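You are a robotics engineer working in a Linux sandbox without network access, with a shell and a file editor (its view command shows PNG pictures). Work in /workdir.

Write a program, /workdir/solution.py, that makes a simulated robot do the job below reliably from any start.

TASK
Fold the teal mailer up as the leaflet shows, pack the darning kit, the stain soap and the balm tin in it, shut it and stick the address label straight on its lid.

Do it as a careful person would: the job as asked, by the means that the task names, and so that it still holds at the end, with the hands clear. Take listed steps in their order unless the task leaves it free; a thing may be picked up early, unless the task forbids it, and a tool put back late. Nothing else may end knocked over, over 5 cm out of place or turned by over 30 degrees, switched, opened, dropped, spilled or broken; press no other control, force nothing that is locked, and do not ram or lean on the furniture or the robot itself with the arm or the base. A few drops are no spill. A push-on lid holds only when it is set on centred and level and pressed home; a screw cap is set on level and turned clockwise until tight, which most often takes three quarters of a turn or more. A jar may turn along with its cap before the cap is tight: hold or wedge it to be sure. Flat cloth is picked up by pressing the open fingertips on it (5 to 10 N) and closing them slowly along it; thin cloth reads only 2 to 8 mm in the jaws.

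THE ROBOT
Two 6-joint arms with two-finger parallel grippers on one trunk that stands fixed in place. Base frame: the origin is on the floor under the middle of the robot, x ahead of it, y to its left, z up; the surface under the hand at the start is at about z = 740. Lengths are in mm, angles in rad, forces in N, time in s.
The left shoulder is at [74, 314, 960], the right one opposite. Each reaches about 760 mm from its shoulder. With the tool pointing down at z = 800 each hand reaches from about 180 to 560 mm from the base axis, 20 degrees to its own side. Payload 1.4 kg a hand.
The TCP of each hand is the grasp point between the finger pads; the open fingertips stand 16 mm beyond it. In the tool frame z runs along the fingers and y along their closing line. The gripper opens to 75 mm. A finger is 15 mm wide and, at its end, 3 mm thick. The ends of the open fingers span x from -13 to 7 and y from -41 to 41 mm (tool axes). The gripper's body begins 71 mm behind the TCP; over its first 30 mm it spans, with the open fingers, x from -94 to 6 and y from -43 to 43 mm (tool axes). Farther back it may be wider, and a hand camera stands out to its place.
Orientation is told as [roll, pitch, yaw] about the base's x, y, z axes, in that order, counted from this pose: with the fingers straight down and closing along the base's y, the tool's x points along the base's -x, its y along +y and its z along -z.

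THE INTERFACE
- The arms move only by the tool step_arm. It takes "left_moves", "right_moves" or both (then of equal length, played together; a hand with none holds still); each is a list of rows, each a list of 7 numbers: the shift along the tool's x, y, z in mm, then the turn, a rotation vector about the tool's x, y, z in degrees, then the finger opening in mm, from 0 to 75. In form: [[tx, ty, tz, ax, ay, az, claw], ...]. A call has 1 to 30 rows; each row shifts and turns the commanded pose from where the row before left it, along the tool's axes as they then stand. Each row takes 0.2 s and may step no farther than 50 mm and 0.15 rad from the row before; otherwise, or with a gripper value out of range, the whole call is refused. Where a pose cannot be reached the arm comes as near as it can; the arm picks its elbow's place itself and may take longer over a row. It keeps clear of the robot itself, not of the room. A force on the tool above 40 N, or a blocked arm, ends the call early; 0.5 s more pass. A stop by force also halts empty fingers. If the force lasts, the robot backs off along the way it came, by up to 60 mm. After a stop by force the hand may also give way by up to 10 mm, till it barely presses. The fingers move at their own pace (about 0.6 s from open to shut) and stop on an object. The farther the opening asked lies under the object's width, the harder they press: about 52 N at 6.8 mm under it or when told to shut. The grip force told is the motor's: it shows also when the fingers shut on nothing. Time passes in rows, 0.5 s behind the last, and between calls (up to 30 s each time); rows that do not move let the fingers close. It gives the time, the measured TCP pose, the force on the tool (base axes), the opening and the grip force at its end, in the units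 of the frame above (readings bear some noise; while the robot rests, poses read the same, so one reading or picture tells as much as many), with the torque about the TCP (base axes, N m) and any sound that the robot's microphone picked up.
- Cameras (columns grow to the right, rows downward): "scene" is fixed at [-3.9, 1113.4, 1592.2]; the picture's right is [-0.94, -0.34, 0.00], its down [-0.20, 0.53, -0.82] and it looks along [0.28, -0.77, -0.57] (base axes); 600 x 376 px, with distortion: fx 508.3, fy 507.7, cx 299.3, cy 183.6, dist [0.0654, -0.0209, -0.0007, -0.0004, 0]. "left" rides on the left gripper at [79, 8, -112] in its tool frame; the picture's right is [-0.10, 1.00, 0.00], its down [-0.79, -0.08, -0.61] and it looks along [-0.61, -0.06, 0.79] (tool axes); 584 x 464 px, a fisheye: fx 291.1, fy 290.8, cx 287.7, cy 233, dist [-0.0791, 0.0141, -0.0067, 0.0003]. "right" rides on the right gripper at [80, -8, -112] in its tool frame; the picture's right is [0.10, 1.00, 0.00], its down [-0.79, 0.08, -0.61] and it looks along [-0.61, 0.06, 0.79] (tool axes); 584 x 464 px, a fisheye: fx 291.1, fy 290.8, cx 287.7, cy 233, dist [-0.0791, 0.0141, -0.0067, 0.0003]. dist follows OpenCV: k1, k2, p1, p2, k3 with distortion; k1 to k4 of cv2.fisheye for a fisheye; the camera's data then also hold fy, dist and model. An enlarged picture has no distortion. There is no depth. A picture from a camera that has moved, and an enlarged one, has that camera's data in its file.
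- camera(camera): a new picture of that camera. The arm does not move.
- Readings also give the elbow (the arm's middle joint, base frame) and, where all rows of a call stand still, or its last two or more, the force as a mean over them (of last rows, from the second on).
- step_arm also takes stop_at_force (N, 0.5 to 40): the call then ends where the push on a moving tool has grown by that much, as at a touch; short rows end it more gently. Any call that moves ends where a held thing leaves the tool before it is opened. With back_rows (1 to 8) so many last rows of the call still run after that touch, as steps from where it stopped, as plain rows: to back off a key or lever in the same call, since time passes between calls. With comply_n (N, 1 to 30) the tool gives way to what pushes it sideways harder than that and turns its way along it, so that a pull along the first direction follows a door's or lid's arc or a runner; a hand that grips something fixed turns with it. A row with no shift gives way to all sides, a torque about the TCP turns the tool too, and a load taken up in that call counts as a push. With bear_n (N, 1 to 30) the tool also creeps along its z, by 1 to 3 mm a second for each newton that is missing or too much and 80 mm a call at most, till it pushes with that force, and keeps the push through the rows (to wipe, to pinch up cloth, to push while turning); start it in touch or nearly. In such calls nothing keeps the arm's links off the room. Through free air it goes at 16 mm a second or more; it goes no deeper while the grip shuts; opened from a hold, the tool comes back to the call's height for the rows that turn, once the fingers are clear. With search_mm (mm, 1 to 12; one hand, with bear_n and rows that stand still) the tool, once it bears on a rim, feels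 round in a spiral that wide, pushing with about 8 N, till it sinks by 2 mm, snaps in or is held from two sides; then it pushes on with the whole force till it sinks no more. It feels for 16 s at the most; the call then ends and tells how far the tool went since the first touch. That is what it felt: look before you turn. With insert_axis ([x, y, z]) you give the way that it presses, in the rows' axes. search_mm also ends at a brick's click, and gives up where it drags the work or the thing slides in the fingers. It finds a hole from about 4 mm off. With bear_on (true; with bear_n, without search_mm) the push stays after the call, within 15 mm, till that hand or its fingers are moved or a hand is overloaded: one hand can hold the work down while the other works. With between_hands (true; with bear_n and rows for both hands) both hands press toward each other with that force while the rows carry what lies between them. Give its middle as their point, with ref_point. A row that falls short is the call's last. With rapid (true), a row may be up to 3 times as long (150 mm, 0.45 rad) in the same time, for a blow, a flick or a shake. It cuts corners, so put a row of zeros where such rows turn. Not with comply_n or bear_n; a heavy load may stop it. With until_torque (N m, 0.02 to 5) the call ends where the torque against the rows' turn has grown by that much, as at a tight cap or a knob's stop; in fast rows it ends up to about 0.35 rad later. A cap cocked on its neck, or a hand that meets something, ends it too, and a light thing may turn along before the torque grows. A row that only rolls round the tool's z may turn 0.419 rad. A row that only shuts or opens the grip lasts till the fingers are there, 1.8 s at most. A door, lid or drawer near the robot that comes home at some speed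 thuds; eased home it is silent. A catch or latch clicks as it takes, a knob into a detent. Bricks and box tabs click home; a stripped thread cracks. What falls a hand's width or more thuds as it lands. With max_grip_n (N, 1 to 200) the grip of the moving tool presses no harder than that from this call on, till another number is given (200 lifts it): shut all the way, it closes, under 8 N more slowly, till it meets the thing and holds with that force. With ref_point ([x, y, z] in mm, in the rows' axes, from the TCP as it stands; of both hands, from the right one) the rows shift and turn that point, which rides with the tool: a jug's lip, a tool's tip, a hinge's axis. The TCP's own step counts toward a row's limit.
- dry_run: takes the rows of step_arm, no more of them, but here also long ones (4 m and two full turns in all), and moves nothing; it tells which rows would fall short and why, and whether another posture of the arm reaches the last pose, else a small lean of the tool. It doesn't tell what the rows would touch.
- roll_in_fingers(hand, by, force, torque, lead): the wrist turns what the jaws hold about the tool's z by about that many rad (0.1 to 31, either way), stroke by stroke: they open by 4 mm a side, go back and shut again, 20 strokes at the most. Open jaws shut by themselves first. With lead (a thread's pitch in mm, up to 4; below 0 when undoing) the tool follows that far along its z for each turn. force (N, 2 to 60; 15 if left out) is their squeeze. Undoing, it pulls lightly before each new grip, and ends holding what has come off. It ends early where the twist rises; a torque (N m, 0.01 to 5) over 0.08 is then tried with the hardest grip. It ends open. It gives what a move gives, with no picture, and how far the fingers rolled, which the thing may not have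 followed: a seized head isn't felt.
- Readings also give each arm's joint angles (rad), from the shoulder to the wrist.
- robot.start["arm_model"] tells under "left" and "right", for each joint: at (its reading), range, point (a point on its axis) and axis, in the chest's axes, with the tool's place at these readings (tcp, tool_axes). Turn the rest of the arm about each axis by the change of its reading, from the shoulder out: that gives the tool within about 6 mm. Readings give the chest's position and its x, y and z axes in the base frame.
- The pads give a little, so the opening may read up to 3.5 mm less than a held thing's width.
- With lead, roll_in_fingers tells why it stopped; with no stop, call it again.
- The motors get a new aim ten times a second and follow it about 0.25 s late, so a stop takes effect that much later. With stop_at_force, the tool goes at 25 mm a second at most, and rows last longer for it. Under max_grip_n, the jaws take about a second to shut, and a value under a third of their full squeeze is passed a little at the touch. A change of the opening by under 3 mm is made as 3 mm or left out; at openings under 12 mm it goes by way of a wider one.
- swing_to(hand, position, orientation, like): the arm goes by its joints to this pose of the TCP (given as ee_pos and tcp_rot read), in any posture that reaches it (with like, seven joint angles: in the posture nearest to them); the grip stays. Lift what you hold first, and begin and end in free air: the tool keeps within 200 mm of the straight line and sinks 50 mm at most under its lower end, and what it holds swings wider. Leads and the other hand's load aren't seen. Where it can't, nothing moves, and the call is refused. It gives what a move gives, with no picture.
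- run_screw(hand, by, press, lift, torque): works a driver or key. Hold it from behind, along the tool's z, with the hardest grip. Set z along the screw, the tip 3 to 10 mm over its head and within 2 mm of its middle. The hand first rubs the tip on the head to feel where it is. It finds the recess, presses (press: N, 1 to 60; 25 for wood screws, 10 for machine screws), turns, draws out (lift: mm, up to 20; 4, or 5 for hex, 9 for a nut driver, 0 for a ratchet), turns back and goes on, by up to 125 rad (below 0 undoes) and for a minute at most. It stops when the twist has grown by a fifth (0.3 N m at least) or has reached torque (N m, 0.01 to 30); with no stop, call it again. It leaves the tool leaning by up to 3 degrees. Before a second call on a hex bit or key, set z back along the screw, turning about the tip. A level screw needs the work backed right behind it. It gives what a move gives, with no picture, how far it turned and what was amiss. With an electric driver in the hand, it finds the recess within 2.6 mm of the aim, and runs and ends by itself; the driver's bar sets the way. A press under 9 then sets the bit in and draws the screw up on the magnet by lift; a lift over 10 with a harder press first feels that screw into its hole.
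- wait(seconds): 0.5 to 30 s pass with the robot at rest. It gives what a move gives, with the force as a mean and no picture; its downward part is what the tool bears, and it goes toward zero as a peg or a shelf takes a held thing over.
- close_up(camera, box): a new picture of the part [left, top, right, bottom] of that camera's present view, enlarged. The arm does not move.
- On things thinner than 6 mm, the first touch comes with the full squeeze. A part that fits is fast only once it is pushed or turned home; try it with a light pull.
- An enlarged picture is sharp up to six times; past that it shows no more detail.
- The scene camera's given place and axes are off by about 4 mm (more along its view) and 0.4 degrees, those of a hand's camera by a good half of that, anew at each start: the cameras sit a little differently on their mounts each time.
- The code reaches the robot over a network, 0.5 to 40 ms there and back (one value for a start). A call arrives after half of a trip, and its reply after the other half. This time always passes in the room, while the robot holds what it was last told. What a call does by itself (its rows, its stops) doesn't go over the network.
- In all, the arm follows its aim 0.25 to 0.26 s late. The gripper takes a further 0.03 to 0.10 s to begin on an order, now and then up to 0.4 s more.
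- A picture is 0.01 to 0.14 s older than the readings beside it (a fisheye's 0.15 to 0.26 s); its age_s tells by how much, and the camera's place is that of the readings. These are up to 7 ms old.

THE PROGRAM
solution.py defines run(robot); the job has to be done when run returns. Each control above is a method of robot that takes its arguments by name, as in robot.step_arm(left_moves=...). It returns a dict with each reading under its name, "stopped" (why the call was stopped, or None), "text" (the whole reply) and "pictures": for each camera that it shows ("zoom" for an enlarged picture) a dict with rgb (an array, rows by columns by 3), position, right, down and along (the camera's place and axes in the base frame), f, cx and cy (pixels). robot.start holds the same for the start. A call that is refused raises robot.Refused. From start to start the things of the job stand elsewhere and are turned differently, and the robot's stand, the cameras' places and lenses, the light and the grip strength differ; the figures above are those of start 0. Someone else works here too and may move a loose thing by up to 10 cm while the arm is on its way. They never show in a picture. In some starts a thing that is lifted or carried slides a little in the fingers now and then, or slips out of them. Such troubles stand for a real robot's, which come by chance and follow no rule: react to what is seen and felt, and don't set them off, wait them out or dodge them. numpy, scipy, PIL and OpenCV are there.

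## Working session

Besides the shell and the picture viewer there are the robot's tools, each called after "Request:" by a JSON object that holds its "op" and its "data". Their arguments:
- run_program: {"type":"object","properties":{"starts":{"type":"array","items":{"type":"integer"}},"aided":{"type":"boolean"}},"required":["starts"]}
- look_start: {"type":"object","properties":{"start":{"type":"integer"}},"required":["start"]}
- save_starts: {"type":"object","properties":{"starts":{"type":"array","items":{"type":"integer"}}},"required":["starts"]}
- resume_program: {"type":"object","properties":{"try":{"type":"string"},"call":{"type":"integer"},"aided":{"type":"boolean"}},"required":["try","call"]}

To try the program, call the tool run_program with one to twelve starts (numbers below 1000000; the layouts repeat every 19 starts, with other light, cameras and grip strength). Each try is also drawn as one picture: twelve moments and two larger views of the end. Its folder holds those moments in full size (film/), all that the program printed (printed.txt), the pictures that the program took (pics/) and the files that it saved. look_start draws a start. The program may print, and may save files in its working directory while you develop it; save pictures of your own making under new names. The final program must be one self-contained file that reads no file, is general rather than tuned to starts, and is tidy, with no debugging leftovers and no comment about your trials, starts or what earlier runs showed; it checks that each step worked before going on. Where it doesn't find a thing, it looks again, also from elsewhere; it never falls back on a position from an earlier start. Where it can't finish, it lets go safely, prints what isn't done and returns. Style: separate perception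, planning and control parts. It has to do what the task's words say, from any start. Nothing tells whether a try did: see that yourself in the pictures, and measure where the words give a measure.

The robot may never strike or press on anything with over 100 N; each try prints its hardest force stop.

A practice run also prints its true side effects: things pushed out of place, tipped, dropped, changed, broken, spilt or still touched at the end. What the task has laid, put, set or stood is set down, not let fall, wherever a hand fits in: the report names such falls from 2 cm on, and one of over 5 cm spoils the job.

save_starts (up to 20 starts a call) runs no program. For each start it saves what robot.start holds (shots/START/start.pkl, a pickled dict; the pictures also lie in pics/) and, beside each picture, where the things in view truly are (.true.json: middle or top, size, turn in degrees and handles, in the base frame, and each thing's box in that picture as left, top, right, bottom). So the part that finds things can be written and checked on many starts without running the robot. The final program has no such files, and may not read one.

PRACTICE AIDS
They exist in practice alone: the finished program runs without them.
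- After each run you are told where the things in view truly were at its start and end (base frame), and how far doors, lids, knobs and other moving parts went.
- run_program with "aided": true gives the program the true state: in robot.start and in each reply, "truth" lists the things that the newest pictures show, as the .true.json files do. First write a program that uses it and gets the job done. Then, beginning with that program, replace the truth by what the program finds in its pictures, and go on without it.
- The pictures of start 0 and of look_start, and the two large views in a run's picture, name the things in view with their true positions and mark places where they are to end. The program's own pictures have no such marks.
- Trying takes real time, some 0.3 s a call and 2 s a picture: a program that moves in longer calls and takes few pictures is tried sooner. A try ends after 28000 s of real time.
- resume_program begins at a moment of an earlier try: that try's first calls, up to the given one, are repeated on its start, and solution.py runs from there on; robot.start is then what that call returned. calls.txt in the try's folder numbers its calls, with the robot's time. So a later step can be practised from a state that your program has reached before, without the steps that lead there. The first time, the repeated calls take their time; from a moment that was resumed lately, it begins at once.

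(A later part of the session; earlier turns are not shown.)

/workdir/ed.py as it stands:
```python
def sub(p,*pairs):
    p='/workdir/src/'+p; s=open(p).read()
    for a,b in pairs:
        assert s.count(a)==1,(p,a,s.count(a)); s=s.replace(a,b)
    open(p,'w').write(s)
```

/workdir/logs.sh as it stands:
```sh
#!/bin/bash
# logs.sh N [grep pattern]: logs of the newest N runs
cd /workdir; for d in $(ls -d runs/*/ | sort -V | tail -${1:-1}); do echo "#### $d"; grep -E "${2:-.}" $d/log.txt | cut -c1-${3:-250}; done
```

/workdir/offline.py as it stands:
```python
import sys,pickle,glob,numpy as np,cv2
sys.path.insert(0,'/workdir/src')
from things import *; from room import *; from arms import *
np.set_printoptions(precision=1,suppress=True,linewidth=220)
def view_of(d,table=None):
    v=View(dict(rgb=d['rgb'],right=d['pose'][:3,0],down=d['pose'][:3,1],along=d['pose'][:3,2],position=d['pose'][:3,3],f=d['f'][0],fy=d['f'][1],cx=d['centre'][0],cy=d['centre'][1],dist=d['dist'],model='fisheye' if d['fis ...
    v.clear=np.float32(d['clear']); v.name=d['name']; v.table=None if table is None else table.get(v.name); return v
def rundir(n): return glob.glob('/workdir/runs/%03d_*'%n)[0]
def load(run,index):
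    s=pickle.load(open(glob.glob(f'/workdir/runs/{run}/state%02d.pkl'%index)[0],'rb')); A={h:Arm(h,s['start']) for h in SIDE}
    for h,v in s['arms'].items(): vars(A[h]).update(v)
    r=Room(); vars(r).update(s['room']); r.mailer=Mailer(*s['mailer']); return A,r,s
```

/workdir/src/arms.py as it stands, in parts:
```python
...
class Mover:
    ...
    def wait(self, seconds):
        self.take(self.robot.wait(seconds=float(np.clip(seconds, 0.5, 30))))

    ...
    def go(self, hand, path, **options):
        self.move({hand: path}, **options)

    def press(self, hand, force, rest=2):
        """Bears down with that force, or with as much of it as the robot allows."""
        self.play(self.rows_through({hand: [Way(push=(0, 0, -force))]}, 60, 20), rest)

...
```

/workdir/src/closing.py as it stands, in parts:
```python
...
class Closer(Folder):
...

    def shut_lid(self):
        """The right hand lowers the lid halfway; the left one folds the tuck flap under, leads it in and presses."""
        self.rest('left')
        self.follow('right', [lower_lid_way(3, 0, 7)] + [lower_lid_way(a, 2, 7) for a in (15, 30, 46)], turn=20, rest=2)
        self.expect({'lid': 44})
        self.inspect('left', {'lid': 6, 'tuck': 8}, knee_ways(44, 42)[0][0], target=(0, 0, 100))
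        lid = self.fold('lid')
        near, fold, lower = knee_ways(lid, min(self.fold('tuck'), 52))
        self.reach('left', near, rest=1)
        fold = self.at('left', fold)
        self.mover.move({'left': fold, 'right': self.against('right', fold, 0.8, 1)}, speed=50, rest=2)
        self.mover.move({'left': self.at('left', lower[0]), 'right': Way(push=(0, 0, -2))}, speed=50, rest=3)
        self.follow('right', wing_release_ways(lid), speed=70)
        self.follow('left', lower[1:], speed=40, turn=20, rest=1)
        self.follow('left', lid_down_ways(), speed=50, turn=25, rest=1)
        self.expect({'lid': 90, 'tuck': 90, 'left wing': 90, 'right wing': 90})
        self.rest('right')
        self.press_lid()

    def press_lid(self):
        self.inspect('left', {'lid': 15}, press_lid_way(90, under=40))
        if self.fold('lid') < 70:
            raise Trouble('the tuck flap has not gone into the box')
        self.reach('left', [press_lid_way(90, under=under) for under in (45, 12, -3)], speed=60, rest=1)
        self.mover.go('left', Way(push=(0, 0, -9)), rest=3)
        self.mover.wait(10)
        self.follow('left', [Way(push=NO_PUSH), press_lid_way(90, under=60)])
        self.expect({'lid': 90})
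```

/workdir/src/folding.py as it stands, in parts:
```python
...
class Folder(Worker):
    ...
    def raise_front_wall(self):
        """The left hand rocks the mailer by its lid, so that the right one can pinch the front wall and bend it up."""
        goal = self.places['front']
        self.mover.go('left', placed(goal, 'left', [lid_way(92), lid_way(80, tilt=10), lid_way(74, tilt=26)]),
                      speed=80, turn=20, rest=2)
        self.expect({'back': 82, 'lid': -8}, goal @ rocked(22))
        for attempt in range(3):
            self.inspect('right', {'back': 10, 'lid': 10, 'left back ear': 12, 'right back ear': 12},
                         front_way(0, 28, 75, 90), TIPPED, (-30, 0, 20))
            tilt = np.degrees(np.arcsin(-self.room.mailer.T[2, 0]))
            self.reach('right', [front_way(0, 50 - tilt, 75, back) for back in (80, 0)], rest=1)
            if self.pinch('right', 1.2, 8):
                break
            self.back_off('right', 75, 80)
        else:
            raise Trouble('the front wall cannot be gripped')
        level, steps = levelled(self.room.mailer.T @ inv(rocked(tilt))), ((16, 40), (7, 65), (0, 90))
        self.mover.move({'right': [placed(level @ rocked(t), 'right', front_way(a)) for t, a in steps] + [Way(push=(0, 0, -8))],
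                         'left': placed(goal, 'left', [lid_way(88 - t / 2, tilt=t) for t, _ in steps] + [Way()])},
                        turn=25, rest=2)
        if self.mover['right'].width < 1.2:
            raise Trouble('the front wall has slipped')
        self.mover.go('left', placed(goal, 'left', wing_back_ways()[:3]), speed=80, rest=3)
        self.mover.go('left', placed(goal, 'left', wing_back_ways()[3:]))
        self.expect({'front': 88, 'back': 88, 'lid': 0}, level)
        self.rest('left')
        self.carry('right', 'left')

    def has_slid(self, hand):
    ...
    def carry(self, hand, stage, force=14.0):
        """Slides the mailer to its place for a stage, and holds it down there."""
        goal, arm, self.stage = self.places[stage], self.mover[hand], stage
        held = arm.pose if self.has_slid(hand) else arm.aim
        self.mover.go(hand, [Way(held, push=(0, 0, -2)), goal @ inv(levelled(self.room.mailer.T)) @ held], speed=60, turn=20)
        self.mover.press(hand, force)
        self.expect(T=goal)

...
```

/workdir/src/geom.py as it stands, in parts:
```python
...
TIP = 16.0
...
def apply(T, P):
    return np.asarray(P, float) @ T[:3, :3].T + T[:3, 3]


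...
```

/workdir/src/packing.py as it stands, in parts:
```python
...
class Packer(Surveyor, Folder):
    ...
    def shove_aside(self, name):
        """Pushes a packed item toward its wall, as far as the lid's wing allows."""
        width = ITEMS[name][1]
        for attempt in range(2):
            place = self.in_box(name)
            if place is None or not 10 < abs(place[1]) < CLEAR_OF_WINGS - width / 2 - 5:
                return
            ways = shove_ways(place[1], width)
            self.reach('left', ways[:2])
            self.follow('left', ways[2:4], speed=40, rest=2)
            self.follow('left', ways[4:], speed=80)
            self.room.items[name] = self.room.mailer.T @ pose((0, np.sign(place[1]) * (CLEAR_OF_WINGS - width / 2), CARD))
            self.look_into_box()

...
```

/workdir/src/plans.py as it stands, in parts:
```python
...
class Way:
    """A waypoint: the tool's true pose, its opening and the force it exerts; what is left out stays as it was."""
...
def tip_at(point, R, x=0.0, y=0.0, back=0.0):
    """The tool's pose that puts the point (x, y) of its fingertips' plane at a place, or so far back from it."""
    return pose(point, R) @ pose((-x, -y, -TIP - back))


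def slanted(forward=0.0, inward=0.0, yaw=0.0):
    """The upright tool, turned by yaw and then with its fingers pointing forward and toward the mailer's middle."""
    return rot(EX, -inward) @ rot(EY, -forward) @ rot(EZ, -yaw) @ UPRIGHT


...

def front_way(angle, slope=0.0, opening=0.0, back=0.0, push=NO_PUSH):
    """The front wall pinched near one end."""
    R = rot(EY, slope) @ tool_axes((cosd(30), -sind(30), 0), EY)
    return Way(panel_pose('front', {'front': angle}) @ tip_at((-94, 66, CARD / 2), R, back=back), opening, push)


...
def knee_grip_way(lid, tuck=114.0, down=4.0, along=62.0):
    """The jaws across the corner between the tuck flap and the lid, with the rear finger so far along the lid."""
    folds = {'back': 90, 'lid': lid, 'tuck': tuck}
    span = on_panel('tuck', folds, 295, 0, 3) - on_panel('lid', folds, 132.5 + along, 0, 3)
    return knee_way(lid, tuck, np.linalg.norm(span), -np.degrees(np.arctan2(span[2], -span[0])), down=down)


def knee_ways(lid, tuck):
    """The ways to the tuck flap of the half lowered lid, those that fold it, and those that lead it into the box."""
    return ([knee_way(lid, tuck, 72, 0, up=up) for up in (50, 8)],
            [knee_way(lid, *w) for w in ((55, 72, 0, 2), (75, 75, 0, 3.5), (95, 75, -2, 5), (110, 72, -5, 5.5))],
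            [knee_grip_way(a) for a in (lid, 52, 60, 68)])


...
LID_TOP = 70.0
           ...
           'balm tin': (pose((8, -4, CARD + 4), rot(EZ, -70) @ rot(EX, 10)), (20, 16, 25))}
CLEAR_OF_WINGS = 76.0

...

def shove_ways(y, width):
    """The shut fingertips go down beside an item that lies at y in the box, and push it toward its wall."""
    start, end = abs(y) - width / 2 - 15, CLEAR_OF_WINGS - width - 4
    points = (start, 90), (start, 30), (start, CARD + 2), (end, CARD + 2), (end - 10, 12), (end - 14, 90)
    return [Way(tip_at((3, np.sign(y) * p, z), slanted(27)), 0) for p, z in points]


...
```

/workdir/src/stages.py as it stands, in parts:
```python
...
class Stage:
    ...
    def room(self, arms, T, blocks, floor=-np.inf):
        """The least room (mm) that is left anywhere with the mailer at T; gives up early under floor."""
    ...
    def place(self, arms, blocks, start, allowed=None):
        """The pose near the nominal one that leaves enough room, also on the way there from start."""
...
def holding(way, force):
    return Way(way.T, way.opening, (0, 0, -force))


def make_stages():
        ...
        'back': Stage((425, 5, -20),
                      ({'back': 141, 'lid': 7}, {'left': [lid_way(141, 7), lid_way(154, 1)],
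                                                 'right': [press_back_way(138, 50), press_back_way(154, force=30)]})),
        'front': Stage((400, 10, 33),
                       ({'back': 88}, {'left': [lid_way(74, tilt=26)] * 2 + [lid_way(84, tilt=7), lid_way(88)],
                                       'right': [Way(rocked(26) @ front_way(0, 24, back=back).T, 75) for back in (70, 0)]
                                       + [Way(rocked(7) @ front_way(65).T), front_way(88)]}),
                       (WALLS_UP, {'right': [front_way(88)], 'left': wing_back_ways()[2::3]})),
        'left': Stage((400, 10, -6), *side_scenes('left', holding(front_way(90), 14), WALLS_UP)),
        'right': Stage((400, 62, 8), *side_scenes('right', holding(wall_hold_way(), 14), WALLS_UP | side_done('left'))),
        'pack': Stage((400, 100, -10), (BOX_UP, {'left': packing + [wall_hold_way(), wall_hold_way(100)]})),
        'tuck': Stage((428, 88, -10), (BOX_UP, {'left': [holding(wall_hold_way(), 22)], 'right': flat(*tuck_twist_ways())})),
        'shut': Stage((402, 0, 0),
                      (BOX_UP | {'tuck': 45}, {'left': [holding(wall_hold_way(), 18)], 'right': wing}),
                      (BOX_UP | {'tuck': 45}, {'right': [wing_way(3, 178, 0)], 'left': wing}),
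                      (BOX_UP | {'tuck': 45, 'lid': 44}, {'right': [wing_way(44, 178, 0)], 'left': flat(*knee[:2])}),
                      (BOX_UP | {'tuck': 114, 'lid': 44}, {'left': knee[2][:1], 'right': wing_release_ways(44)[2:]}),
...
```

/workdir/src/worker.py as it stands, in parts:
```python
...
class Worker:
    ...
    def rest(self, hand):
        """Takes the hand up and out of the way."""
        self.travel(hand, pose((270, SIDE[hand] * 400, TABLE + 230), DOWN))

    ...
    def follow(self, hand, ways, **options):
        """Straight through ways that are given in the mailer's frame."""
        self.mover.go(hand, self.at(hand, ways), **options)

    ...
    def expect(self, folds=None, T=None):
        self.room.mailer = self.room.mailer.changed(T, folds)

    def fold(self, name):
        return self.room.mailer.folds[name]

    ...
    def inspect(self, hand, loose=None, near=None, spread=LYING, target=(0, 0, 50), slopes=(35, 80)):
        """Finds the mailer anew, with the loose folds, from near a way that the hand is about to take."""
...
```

```bash
cd /workdir && sed -n 1,30p src/things.py; cat /tmp/it.py; cat src/outline.py | sed -n 1,153p
```

```text
import cv2
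import numpy as np
from scipy.optimize import least_squares
from geom import *
from camera import *
from mailer import *
from outline import *

ITEMS = {'darning kit': (75, 48, 17), 'balm tin': (50, 50, 17), 'stain soap': (70, 40, 17)}
LABEL = (90, 60, 0)
FEEDER = (118, 120, 75)
FEEDER_BEHIND_LABEL = 38.0


def colour_mask(view, table, name):
    red, blue, bright = view.hues(table)
    return {'darning kit': (red > 0.13) & (blue > 0.09) & (bright > 0.4),
            'stain soap': (blue < -0.33) & (red < 0.2) & (bright > 0.4),
            'balm tin': (red > 0.13) & (blue < -0.05) & (blue > -3.2 * red) & (bright < 0.72),
            'label': (np.abs(red + 0.04) < 0.12) & (blue > 0.06) & (bright > 0.52),
            'feeder': (bright < 0.45) & (blue > 0.15) & (view.teal < TEAL),
            'table': (np.abs(red) < 0.06) & (np.abs(blue) < 0.09) & (bright > 0.45)}[name]


class TopView:
    """The working area seen from above, as a grid; rows run along x and columns along y."""
    CELL = 4.0
    X, Y = np.arange(40, 960, CELL), np.arange(-800, 800, CELL)

    def __init__(self, views, masks, z=0.0):
import sys; sys.path.insert(0,'/workdir')
from offline import *
for d in sorted(glob.glob('runs/111_start*')+glob.glob('runs/105_start0')+glob.glob('runs/106_start4')):
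    for i in (16,17,18):
        f=d+'/state%02d.pkl'%i
        if not glob.glob(f): continue
        a=pickle.load(open(f,'rb'))['all']; m=a['teal mailer']; T=lying(*m['centre'][:2],m['yaw']+90)
        print(d[5:],i,*['%s %s %.0f t%s|'%(n[:4],apply(inv(T),a[n]['centre']).round(),wrap(a[n]['yaw']-m['yaw']-90,180),a[n]['tilt']) for n in ITEMS])
import cv2
import numpy as np
from geom import *
from camera import *
from mailer import *

TEAL = 0.27


def outline_samples():
    """Points along all panels' edges in the flat blank: panel, place, direction and outward normal."""
    rows = []
    for index, (_, _, _, outline) in enumerate(PANELS.values()):
        spin = np.sign(np.cross(outline, np.roll(outline, -1, 0))[:, 2].sum())
        for a, b in zip(outline, np.roll(outline, -1, 0)):
            n, along = max(1, int(np.linalg.norm(b - a) / 6)), unit(b - a)
            rows += [(index, a + (b - a) * (i + 0.5) / n, along, spin * np.cross(along, EZ)) for i in range(n)]
    return [np.array(column) for column in zip(*rows)]


def carried_by(name):
    """Which panels turn with a panel's fold."""
    def lineage(panel):
        return [] if panel is None else [panel] + lineage(PANELS[panel][0])
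    return np.array([name in lineage(panel) for panel in PANELS])


SAMPLES = outline_samples()
CARRIED = {name: carried_by(name) for name in PANELS}


class Silhouette:
    """The points of the mailer's outline that stand against the background in one view."""

    def __init__(self, view, poses):
        panel, place, along, outward = SAMPLES
        R = poses[panel, :3, :3]
        P = np.einsum('nab,nb->na', R, place) + poses[panel, :3, 3]
        along, outward = np.einsum('nab,nb->na', R, along), np.einsum('nab,nb->na', R, outward)
        covered = np.zeros((view.height, view.width), np.uint8)
        uv = view.project(P)
        for index in range(len(poses)):
            cv2.fillPoly(covered, [np.int32(np.clip(uv[panel == index], -999, 1999) * 8)], 1, shift=3)
        across = unit(np.cross(along, P - view.pose[:3, 3]))
        across *= np.sign((across * outward).sum(1))[:, None]
        P = P + across * (CARD / 2 * np.abs((across * R[:, :, 2]).sum(1)))[:, None]
        uv = view.project(P)
        normal = unit((view.project(P + along) - uv)[:, ::-1] * (1, -1))
        scale = ((view.project(P + across) - uv) * normal).sum(1)
        normal *= np.sign(scale)[:, None]
        scale = np.abs(scale)
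        outside = uv + normal * np.maximum(4, 4 * scale)[:, None]
        keep = (view.sees(uv) & view.sees(outside) & (sample(covered, outside) == 0)
                & (sample(covered, uv - normal * (2 + 2 * scale)[:, None]) == 1))
        self.view, self.panel, self.points, self.across = view, panel[keep], P[keep], across[keep]
        self.uv, self.normal, self.scale = uv[keep], normal[keep], scale[keep]

    def edges(self, reach):
        """How far out (pixels) the nearest step from teal to a pale ground lies, and where there is one."""
        step = 0.5 if reach < 10 else 1.0
        s = np.arange(-reach - 3, reach + 3.01, step)
        uv = self.uv[:, None] + self.normal[:, None] * s[:, None]
        red, teal, k = sample(self.view.red, uv), sample(self.view.teal, uv), int(3 / step)
        rise = (red[:, 2:] - red[:, :-2])[:, k - 1:1 - k]
        s = s[k:-k]
        fits = ((teal[:, :-2 * k] > TEAL) & (teal[:, 2 * k:] < TEAL - 0.1) & (red[:, 2 * k:] > 1.35 * red[:, :-2 * k] + 16)
                & self.view.sees(uv[:, k:-k]))
        peak = (rise >= np.roll(rise, 1, 1)) & (rise >= np.roll(rise, -1, 1)) & (rise > 6 * step)
        merit = np.where(fits & peak, rise / (1 + (2 * s / reach) ** 2), 0)[:, 1:-1]
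        best, row = merit.argmax(1) + 1, np.arange(len(merit))
        a, b, c = rise[row, best - 1], rise[row, best], rise[row, best + 1]
        return s[best] + step * 0.5 * (a - c) / np.minimum(a - 2 * b + c, -1e-3), merit.max(1) > 0

    def verdict(self):
        """For each point, whether the picture confirms it and whether it speaks against it."""
        offset, found = self.edges(4)
        slack = np.maximum(2.0, 2.0 * self.scale)
        step = self.normal * (slack + 2)[:, None]
        inner, outer = sample(self.view.teal, self.uv - step), sample(self.view.teal, self.uv + step)
        bright = sample(self.view.red, self.uv - step) > 90
        hit = found & (np.abs(offset) < slack)
        return hit, ~hit & ((outer > TEAL) | (inner < TEAL) & bright)


class Fit:
    """The mailer fitted to its outline in some views.

    The guess is trusted to within spread: shifts (mm) and turns (degrees) along the base's axes,
    and degrees by fold for the folds that may differ.
    """

    def __init__(self, views, guess, spread, fold_spread, start=None, reach=30.0):
        self.views, self.guess, self.loose = views, guess, list(fold_spread)
        self.spread = np.r_[spread, list(fold_spread.values())] + 1e-4
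        self.change = np.zeros(len(self.spread))
        if start is not None:
            self.change[:len(start)] = start
        for mm in np.geomspace(reach, 2.5, 11):
            self.improve(mm)
        self.mailer = self.changed()
        poses = self.mailer.poses()
        self.hits, self.misses = np.zeros(len(PANELS)), np.zeros(len(PANELS))
        for view in views:
            outline = Silhouette(view, poses)
            for count, which in zip((self.hits, self.misses), outline.verdict() if len(outline.uv) else ()):
                np.add.at(count, outline.panel[which], 1)
        self.support = self.hits.sum() / (self.hits.sum() + self.misses.sum() + 10)
        self.doubt = np.sqrt(np.diag(np.linalg.inv(self.information)))

    def changed(self):
        T, c = self.guess.T, self.change
        return self.guess.changed(pose(T[:3, 3] + c[:3], exp_rot(np.radians(c[3:6])) @ T[:3, :3]),
                                  {name: self.guess.folds[name] + d for name, d in zip(self.loose, c[6:])})

    def improve(self, reach):
        mailer = self.changed()
        poses = mailer.poses()
        rows, errors, weights = [np.zeros((0, len(self.change)))], [[]], [[]]
        for view in self.views:
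            outline = Silhouette(view, poses)
            if len(outline.uv) < 3:
                continue
            offset, found = outline.edges(int(max(3, reach * np.median(outline.scale))))
            P, m, panel, scale = (a[found] for a in (outline.points, outline.across, outline.panel, outline.scale))
            J = [m, np.radians(np.cross(P - mailer.T[:3, 3], m))]
            for name in self.loose:
                T, (_, point, axis, _) = poses[list(PANELS).index(name)], PANELS[name]
                J.append(np.radians(np.cross(P - apply(T, point), m) @ (T[:3, :3] @ axis)) * CARRIED[name][panel])
            rows.append(np.column_stack(J))
            errors.append(offset[found] / scale)
            weights.append(1 / (4 + 2 / scale ** 2 + 0.5 * reach ** 2 * (reach > 4)))
        J, error, weight = np.vstack(rows), np.concatenate(errors), np.concatenate(weights)
        step = np.zeros(len(self.change))
        for _ in range(4):
            w = weight / (1 + ((error - J @ step) / (0.4 * reach)) ** 2)
            self.information = (J.T * w) @ J + np.diag(self.spread ** -2.0)
            step = np.linalg.solve(self.information, (J.T * w) @ error - self.change / self.spread ** 2)
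        self.change += step


def fit_mailer(views, guess, spread, fold_spread):
    """The best fit; where the guess itself does not lead to a good one, others round it are tried."""
    random = np.random.default_rng(0)
    best = Fit(views, guess, spread, fold_spread)
    for attempt in range(24):
        if best.support > 0.9 - 0.006 * attempt:
            break
        start = best.spread * random.normal(size=len(best.spread))
        start[6:] *= attempt % 2
        fit = Fit(views, guess, spread, fold_spread, start, 45.0 if attempt < 4 else 25.0)
        if fit.hits.sum() - fit.misses.sum() > best.hits.sum() - best.misses.sum():
            best = fit
    return best
```

```bash
cd /workdir && python3 /tmp/it.py | grep ' 16 ' ; cat > /tmp/e.py <<'EOF'
from ed import sub
sub('plans.py',
 ("def front_way(", "FRONT_HELD = 95.0\n\n\ndef front_way("),
 ("CLEAR_OF_WINGS = 76.0", "CLEAR_OF_WINGS = 74.5"),
 ('''def shove_ways(y, width):
    """The shut fingertips go down beside an item that lies at y in the box, and push it toward its wall."""''',
  '''def shove_ways(x, y, width):
    """The shut fingertips go down beside an item that lies at (x, y) in the box, and push it toward its wall."""'''),
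 ("tip_at((3, np.sign(y) * p, z), slanted(27))", "tip_at((np.clip(x + 6, -3, 14), np.sign(y) * p, z), slanted(27))"))
sub('packing.py', ("shove_ways(place[1], width)", "shove_ways(*place[:2], width)"))
sub('stages.py', ("holding(front_way(90), 14)", "holding(front_way(FRONT_HELD), 14)"))
sub('folding.py', ("""        self.rest('left')
        self.carry('right', 'left')""", """        self.rest('left')
        self.follow('right', front_way(FRONT_HELD, push=(0, 0, -8)), turn=20)
        self.carry('right', 'left')"""))
sub('closing.py', ("""        self.follow('left', lower[1:], speed=40, turn=20, rest=1)
""", """        self.expect({'tuck': 112, 'right wing': 100})
        self.inspect('right', {'lid': 8, 'tuck': 12, 'right wing': 8, 'left wing': 8}, target=(0, 0, 100), slopes=(15, 45))
        self.inspect('right', {'lid': 8, 'tuck': 12, 'right wing': 8, 'left wing': 8}, target=(0, 0, 100), slopes=(45, 70))
        self.follow('left', lower[1:], speed=40, turn=20, rest=1)
"""))
EOF
python3 /tmp/e.py 2>&1 || PYTHONPATH=/workdir python3 /tmp/e.py; echo shut_lid > verbose.txt; sed -i 's/^LAST = .*/LAST = 18/' hooks.py; python3 build.py dev
```

```text
105_start0 16 darn [ 2. 49. 11.] -4 t0| balm [ 4. -2. 11.] -7 t0| stai [  1. -50.  11.] 1 t0|
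106_start4 16 darn [ 8. 51. 11.] -5 t0| balm [ 7.  1. 11.] 31 t0| stai [  3. -50.  11.] 3 t0|
111_start10 16 darn [ 1. 48. 11.] -3 t0| balm [ 5. -1. 11.] -87 t0| stai [  3. -49.  11.] 3 t0|
111_start3 16 darn [ 2. 49. 11.] -4 t0| balm [ 8. -2. 11.] 19 t0| stai [  2. -52.  11.] 4 t0|
111_start5 16 darn [-4. 46. 11.] 6 t0| balm [ 5. -3. 11.] 6 t0| stai [ -6. -49.  11.] -2 t0|
111_start7 16 darn [ 0. 49. 11.] -3 t0| balm [ 3. -1. 11.] 46 t0| stai [ -1. -51.  11.] 1 t0|
111_start9 16 darn [ 3. 48. 11.] -6 t0| balm [ 8. -8. 11.] 0 t0| stai [  4. -54.  11.] 2 t0|
2730 lines
```

```bash
cd /workdir && grep -E '^== (18|19|END)' runs/1{02_start2,05_start0,06_start4,11_start*,13_start3,12_start10}/log.txt | cut -c1-190 | sed -E 's/ (lfe|lbe|rfe|rbe|lo|ro)[0-9]+//g; s/runs.//; s/.log.txt//'
```

```text
102_start2:== 18 shut_lid call 309 t=681 TRUE 411,14,-1 t0 B90 T44 lw103 lt88 rw172 rt89 ri90
102_start2:== 19 stick_label call 328 t=730 TRUE 411,33,-4 t0 F89 B91 L91 T88 lw102 lt88 li91
102_start2:== END call 367 t=806 cpu 27 TRUE 409,33,-4 t0 lw102 lt88 li91 rt89
105_start0:== 18 shut_lid call 344 t=760 TRUE 408,20,-2 t0 B90 T46 lw103 lt84 rw172 rt89 ri91
105_start0:== 19 stick_label call 364 t=810 TRUE 409,36,-4 t0 F89 B91 L91 T88 lw130 lt84 li95
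106_start4:== 18 shut_lid call 319 t=720 TRUE 400,13,-2 t0 B90 T48 lw103 lt90 rw172 rt92 ri87
106_start4:== 19 stick_label call 340 t=773 TRUE 400,27,-5 t0 F89 B91 L91 T88 lw102 lt90 li90
106_start4:== END call 381 t=860 cpu 33 TRUE 399,27,-5 t0 lw102 lt90 li90 rt92 ri87
111_start10:== 18 shut_lid call 372 t=820 TRUE 401,12,0 t0 B90 T43 lw103 lt93 rw172 rt92 ri87
111_start10:== 19 stick_label call 391 t=871 TRUE 402,24,-3 t0 F89 B91 L91 T88 lw102 lt93 li87
111_start3:== 18 shut_lid call 444 t=950 TRUE 396,19,2 t0 B90 T44 lw103 lt84 rw172 rt91 ri88
111_start3:== 19 stick_label call 463 t=1000 TRUE 394,33,-1 t0 F90 B91 L87 T92 lw118 lt84 li96
111_start5:== 18 shut_lid call 388 t=852 TRUE 389,13,1 t0 B90 T40 lw103 lt91 rw172 rt93 ri87
111_start7:== 18 shut_lid call 356 t=804 TRUE 393,10,-0 t0 B90 T46 lw103 lt92 rw172 rt92 ri88
111_start7:== 19 stick_label call 377 t=857 TRUE 392,24,-3 t0 F89 B91 L91 T88 lw102 lt92 li88
111_start9:== 18 shut_lid call 336 t=727 TRUE 402,18,-0 t0 B90 T44 lw103 lt91 rw172 rt92 ri87
111_start9:== 19 stick_label call 358 t=782 TRUE 403,29,-2 t0 F89 B91 L91 T88 lw102 lt91 li88
113_start3:== 19 stick_label call 463 t=1000 TRUE 394,33,-1 t0 F90 B91 L87 T92 lw118 lt84 li96
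113_start3:== END call 498 t=1070 cpu 2 TRUE 394,33,-1 t0 lw130 lt84 li96 rt91 ri88
112_start10:== 19 stick_label call 391 t=871 TRUE 402,24,-3 t0 F89 B91 L91 T88 lw102 lt93 li87
112_start10:== END call 432 t=956 cpu 3 TRUE 401,24,-3 t0 lw102 lt93 li87 rw103 rt92 ri87
```

Request:
{"op": "resume_program", "data": {"try": "111_start5", "call": 388, "aided": true}}

```text
start 5: the program ran to its end; ended at 907 s after 24 calls; force stops 0; side effects: none; picture: runs/114_start5/film.png
truly, at the start (base frame, mm): teal mailer middle [240.0, -27.0, 741.0], turned -94.0 degrees; darning kit middle [262.0, 427.0, 748.0], turned 163.0 degrees; teal mailer inside top [244.0, -27.0, 743.0], turned -94.0 degrees; stain soap middle [458.0, 244.0, 748.0], turned 19.0 degrees; balm tin middle [577.0, 145.0, 748.0], turned -99.0 degrees; address label middle [425.0, -346.0, 815.0], turned -104.0 degrees; teal mailer left inner wall middle [256.0, 184.0, 741.0], turned to 0.0 degrees (shut 90.0, open 0.0); teal mailer left back ear middle [346.0, 94.0, 741.0], turned to 0.0 degrees (shut 90.0, open 0.0); teal mailer left wall top middle [253.0, 148.0, 741.0], turned to 0.0 degrees (shut 90.0, open 0.0); teal mailer left outer wall middle [250.0, 110.0, 741.0], turned to 0.0 degrees (shut 90.0, open 0.0); teal mailer left lid wing middle [444.0, 75.0, 741.0], turned to 0.0 degrees (shut 90.0, open 0.0); teal mailer back wall middle [338.0, -34.0, 741.0], turned to -0.0 degrees (shut 90.0, open 0.0); teal mailer right outer wall middle [229.0, -164.0, 741.0], turned to 0.0 degrees (shut 90.0, open 0.0); teal mailer right back ear middle [326.0, -162.0, 741.0], turned to 0.0 degrees (shut 90.0, open 0.0); teal mailer front wall middle [142.0, -19.0, 741.0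], turned to 0.0 degrees (shut 90.0, open 0.0); teal mailer right wall top middle [226.0, -201.0, 741.0], turned to 0.0 degrees (shut 90.0, open 0.0)
truly, at the end (base frame, mm): teal mailer middle [392.0, 30.0, 741.0], turned -91.0 degrees; address label middle [425.0, -346.0, 815.0], turned -104.0 degrees; teal mailer lid middle [392.0, 30.0, 807.0], turned to 91.1 degrees (shut 90.0, open 0.0); teal mailer left wall top middle [393.0, 130.0, 809.0], turned to 91.2 degrees (shut 90.0, open 0.0); teal mailer front wall middle [327.0, 31.0, 775.0], turned to 89.3 degrees (shut 90.0, open 0.0); teal mailer tuck flap middle [330.0, 31.0, 774.0], turned to 88.5 degrees (shut 90.0, open 0.0); teal mailer left lid wing middle [394.0, 117.0, 782.0], turned to 102.5 degrees (shut 90.0, open 0.0); teal mailer left inner wall middle [393.0, 126.0, 776.0], turned to 88.2 degrees (shut 90.0, open 0.0); teal mailer left outer wall middle [393.0, 134.0, 776.0], turned to 89.6 degrees (shut 90.0, open 0.0); teal mailer back wall middle [455.0, 29.0, 776.0], turned to 91.0 degrees (shut 90.0, open 0.0); teal mailer right wall top middle [390.0, -70.0, 809.0], turned to 92.6 degrees (shut 90.0, open 0.0); teal mailer right lid wing middle [391.0, -56.0, 782.0], turned to 103.2 degrees (shut 90.0, open 0.0); teal mailer right inner wall middle [390.0, -66.0, 776.0], turned to 86.8 degrees (shut 90.0, open 0.0); teal mailer right outer wall middle [390.0, -73.0, 776.0], turned to 89.6 degrees (shut 90.0, open 0.0); label feeder middle [461.0, -356.0, 777.0], turned -104.0 degrees; mailer leaflet middle [791.0, 62.0, 873.0], turned -83.0 degrees
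truly, parts that move: teal mailer left inner wall turns from 90 (shut) to 0 (open) degrees: 0 at the start, 0 to 110.5 on the way, 88.2 at the end; teal mailer left back ear turns from 90 (shut) to 0 (open) degrees: 0 at the start, -77.2 to 152.9 on the way, 89.6 at the end; teal mailer left wall top turns from 90 (shut) to 0 (open) degrees: 0 at the start, 0 to 97.8 on the way, 91.2 at the end; teal mailer left outer wall turns from 90 (shut) to 0 (open) degrees: 0 at the start, -0.2 to 90.3 on the way, 89.6 at the end; teal mailer left lid wing turns from 90 (shut) to 0 (open) degrees: 0 at the start, -24.3 to 172 on the way, 102.5 at the end; teal mailer back wall turns from 90 (shut) to 0 (open) degrees: -0 at the start, -0 to 161.9 on the way, 91 at the end; teal mailer right outer wall turns from 90 (shut) to 0 (open) degrees: 0 at the start, -2.8 to 90.4 on the way, 89.6 at the end; teal mailer right back ear turns from 90 (shut) to 0 (open) degrees: 0 at the start, -77.2 to 153.9 on the way, 89.6 at the end
```

```bash
cd /workdir && python3 /tmp/it.py | grep -E 'start(0|3|4) '; ./logs.sh 1 . 230; ls runs/114_start5/pics | tail; cat lk.py | head -30
```

```text
105_start0 16 darn [ 2. 49. 11.] -4 t0| balm [ 4. -2. 11.] -7 t0| stai [  1. -50.  11.] 1 t0|
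105_start0 17 darn [ 1. 50. 11.] -4 t0| balm [ 0. -3. 11.] -8 t0| stai [ -5. -50.  11.] 0 t0|
105_start0 18 darn [ 2. 50. 11.] -5 t0| balm [ 0. -3. 11.] -9 t0| stai [ -5. -50.  11.] -1 t0|
106_start4 16 darn [ 8. 51. 11.] -5 t0| balm [ 7.  1. 11.] 31 t0| stai [  3. -50.  11.] 3 t0|
106_start4 17 darn [ 7. 50. 11.] -5 t0| balm [ 5.  1. 11.] 31 t0| stai [ -1. -48.  11.] 2 t0|
106_start4 18 darn [ 7. 50. 11.] -4 t0| balm [ 6.  1. 11.] 31 t0| stai [ -0. -49.  11.] 3 t0|
111_start3 16 darn [ 2. 49. 11.] -4 t0| balm [ 8. -2. 11.] 19 t0| stai [  2. -52.  11.] 4 t0|
111_start3 17 darn [-0. 50. 11.] -4 t0| balm [ 3.  1. 11.] 17 t0| stai [ -5. -47.  11.] 3 t0|
111_start3 18 darn [-0. 51. 11.] -4 t0| balm [ 2.  2. 11.] 17 t0| stai [ -6. -47.  11.] 2 t0|
#### runs/114_start5/
== 18 shut_lid call 388 t=852 TRUE 389,13,1 t0 B90 T40 lw103 lt91 rbe90 rw172 ro90 rt93 ri87
    @2526 c390 r tip[  6. -71. 123.] lag[-2. -3. -1.] a2 w4.8 387,25,-2 t0 F90 B91 L41 T40 rfe90 rbe90 rw172 ro90 rt93 ri87
  fit1 c392 v1 sup 0.85 n173 err [-4.2 -0.9 -1.1] 1 L43~1/41 T39~2/40 14<inspect:1972<shut_lid:2528<_run_c
    @2531 c394 l tip[-32.  24. 174.] lag[-4. -0. -1.] a2 w71.9 387,26,-2 t0 L42 T40 lw103 lt91 rfe90 rbe90 rw172 ro90 rt93 ri87
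    @2533 c395 l tip[ -6.  28. 115.] lag[ 3.  4. -5.] a1 w72.3 r tip[  3. -70. 123.] lag[-5. -2. -1.] a2 w5.0 387,26,-2 t0 L42 T112 lw103 lt91 rfe90 rbe90 rw172 ro90 rt93 ri87
    @2534 c396 l tip[-10.  26. 116.] lag[ 2.  1. -3.] a1 w63.8 r tip[  6. -71. 125.] lag[-1. -3.  1.] a2 w4.7 387,26,-1 t0 L41 T115 lw103 lt91 rfe90 rbe90 rw172 ro90 rt93 ri87
    @2535 c397 r tip[ -20. -144.  159.] lag[0. 0. 1.] a1 w62.5 386,27,-2 t0 F90 L42 T115 lfe90 lw103 lo90 lt91 li88 rw106 rt93
  fit2 c399 v1 sup 0.94 n267 err [ 0.6 -1.2 -1.8] 1 L43~0/42 T109~2/115 rw100~8/106 lw99~8/103 14<inspect:1972<shut_lid:2537<_run_c
  fit3 c401 v1 sup 0.95 n227 err [-2.3  0.8 -1. ] 0 L46~1/42 T112~2/115 rw100~8/106 lw96~6/103 14<inspect:1972<shut_lid:2538<_run_c
   STOP call 402 stopped in row 5 (left hand): the held thing left the tool; the commanded pose is now the measured one [] _move:42<follow:1915<shut_lid:2539<_run_code:88<_run_module_as_main:20
    @2539 c403 l tip[-26.  27.  84.] lag[-1.  0. -1.] a1 w61.6 387,26,-2 t0 F90 B91 L68 T112 lfe90 lbe90 lw103 lo90 lt91 li88
    @2540 c404 l tip[-41.  27. 117.] lag[-1.  0. -5.] a1 w75.0 388,26,-2 t0 F89 B91 L91 T89 lfe90 lbe90 lw102 lo90 lt91 li88
  fit4 c407 v1 sup 0.81 n150 err [-1.4  1.2 -0.9] 1 L85~1/91 14<inspect:1972<press_lid:2546<shut_
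    @2543 c409 l tip[-38.  26.  69.] lag[-0.  1.  3.] a1 w0.0 388,26,-2 t0 F89 B91 L91 T89 lfe90 lbe90 lw102 lo90 lt91 li88
    @2543 c410 l tip[-40.  26.  67.] lag[-2.  1.  1.] a1 w0.0 388,26,-2 t0 F89 B91 L91 T88 lfe90 lbe90 lw102 lo90 lt91 li88
    @2543 c412 l tip[-40.  27. 123.] lag[-2.  2. -7.] a1 w0.0 388,26,-2 t0 F89 B91 L91 T88 lfe90 lbe90 lw102 lo90 lt91 li88
== END call 412 t=907 cpu 2 TRUE 388,26,-2 t0 F89 B91 L91 T88 lfe90 lbe90 lw102 lo90 lt91 li88
444_left.json
444_left.png
451_right.json
451_right.png
453_right.json
453_right.png
459_left.json
459_left.png
import sys; sys.path.insert(0,'/workdir')
from offline import *
import cv2
def undump(d):
    v=View.__new__(View); v.name=d['name']; v.rgb=d['rgb']; v.height,v.width=v.rgb.shape[:2]; v.pose=d['pose']; v.f=d['f']; v.centre=d['centre']; v.dist=d['dist']; v.fisheye=d['fisheye']; v.clear=np.float32(d['clear']); v.table=d.get('table')
    v.red,g,b=cv2.split(v.rgb.astype(np.float32)); v.teal=np.minimum(1-(v.red+4)/((g+b)/2+4),2*(g+4)/(b+4)-1.25); return v
def draw(v,m,k=2):
    im=cv2.resize(v.rgb,None,fx=k,fy=k); o=Silhouette(v,m.poses()); hit,miss=o.verdict()
    for p,h,x in zip(o.uv,hit,miss): cv2.circle(im,tuple(np.int32((p+.5)*k)),2,(0,255,0) if h else (255,0,0) if x else (255,255,0),-1)
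    c=np.int32(o.uv.mean(0)*k); x0,y0=np.clip(c-260,0,None); return cv2.resize(im[y0:y0+520,x0:x0+520],(520,520))
if __name__=='__main__':
    rows=[]
    for f in sys.argv[1:]:
        d=pickle.load(open(f,'rb')); V=[undump(x) for x in d['views']]; fit=Mailer(*d['fit']); tr=fit.changed(d['truth'][0],d['truth'][1])
        rows.append(np.hstack([draw(V[-1],fit),draw(V[-1],tr)]))
    cv2.imwrite('/workdir/v/a.png',np.vstack(rows)[...,::-1])
```

```bash
cd /workdir && cat > /tmp/e.py <<'EOF'
from ed import sub
sub('plans.py',
 ('''            [knee_grip_way(a) for a in (lid, 52, 60, 68)])''',
  '''            [knee_grip_way(lid)] + [Way(knee_grip_way(a).T) for a in (52, 60, 68)])'''),
 ("CLEAR_OF_WINGS = 74.5", "CLEAR_OF_WINGS = 75.0"))
sub('closing.py', ("""        self.expect({'tuck': 112, 'right wing': 100})
        self.inspect('right', {'lid': 8, 'tuck': 12, 'right wing': 8, 'left wing': 8}, target=(0, 0, 100), slopes=(15, 45))
        self.inspect('right', {'lid': 8, 'tuck': 12, 'right wing': 8, 'left wing': 8}, target=(0, 0, 100), slopes=(45, 70))
""", """        self.tighten_knee()
"""),
("""    def shut_lid(self):
""", """    def tighten_knee(self):
        \"\"\"Narrows the grip across tuck flap and lid till the flap is folded far enough to pass the front wall.\"\"\"
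        for attempt in range(3):
            self.expect({'tuck': 110, 'left wing': 102, 'right wing': 104})
            self.inspect('right', {'lid': 8, 'tuck': 12}, target=(0, 0, 100), slopes=(20, 65))
            if self.fold('tuck') > 107:
                return
            narrower = np.clip(0.7 * (113 - self.fold('tuck')), 4, 9)
            self.mover.go('left', Way(opening=self.mover['left'].opening - narrower), rest=3)

    def shut_lid(self):
"""),
("""        self.mover.go('left', Way(push=(0, 0, -9)), rest=3)
        self.mover.wait(10)
""", """        for force in (9, 14, 20):
            self.mover.press('left', force, rest=3)
            if apply(self.mover['left'].pose, (0, 0, TIP))[2] < self.room.mailer.T[2, 3] + LID_TOP + 3:
                break
        self.mover.wait(10)
"""))
EOF
PYTHONPATH=/workdir python3 /tmp/e.py; : > verbose.txt; sed -i 's/^LAST = .*/LAST = 20/' hooks.py; python3 build.py dev
```

```text
2741 lines
```

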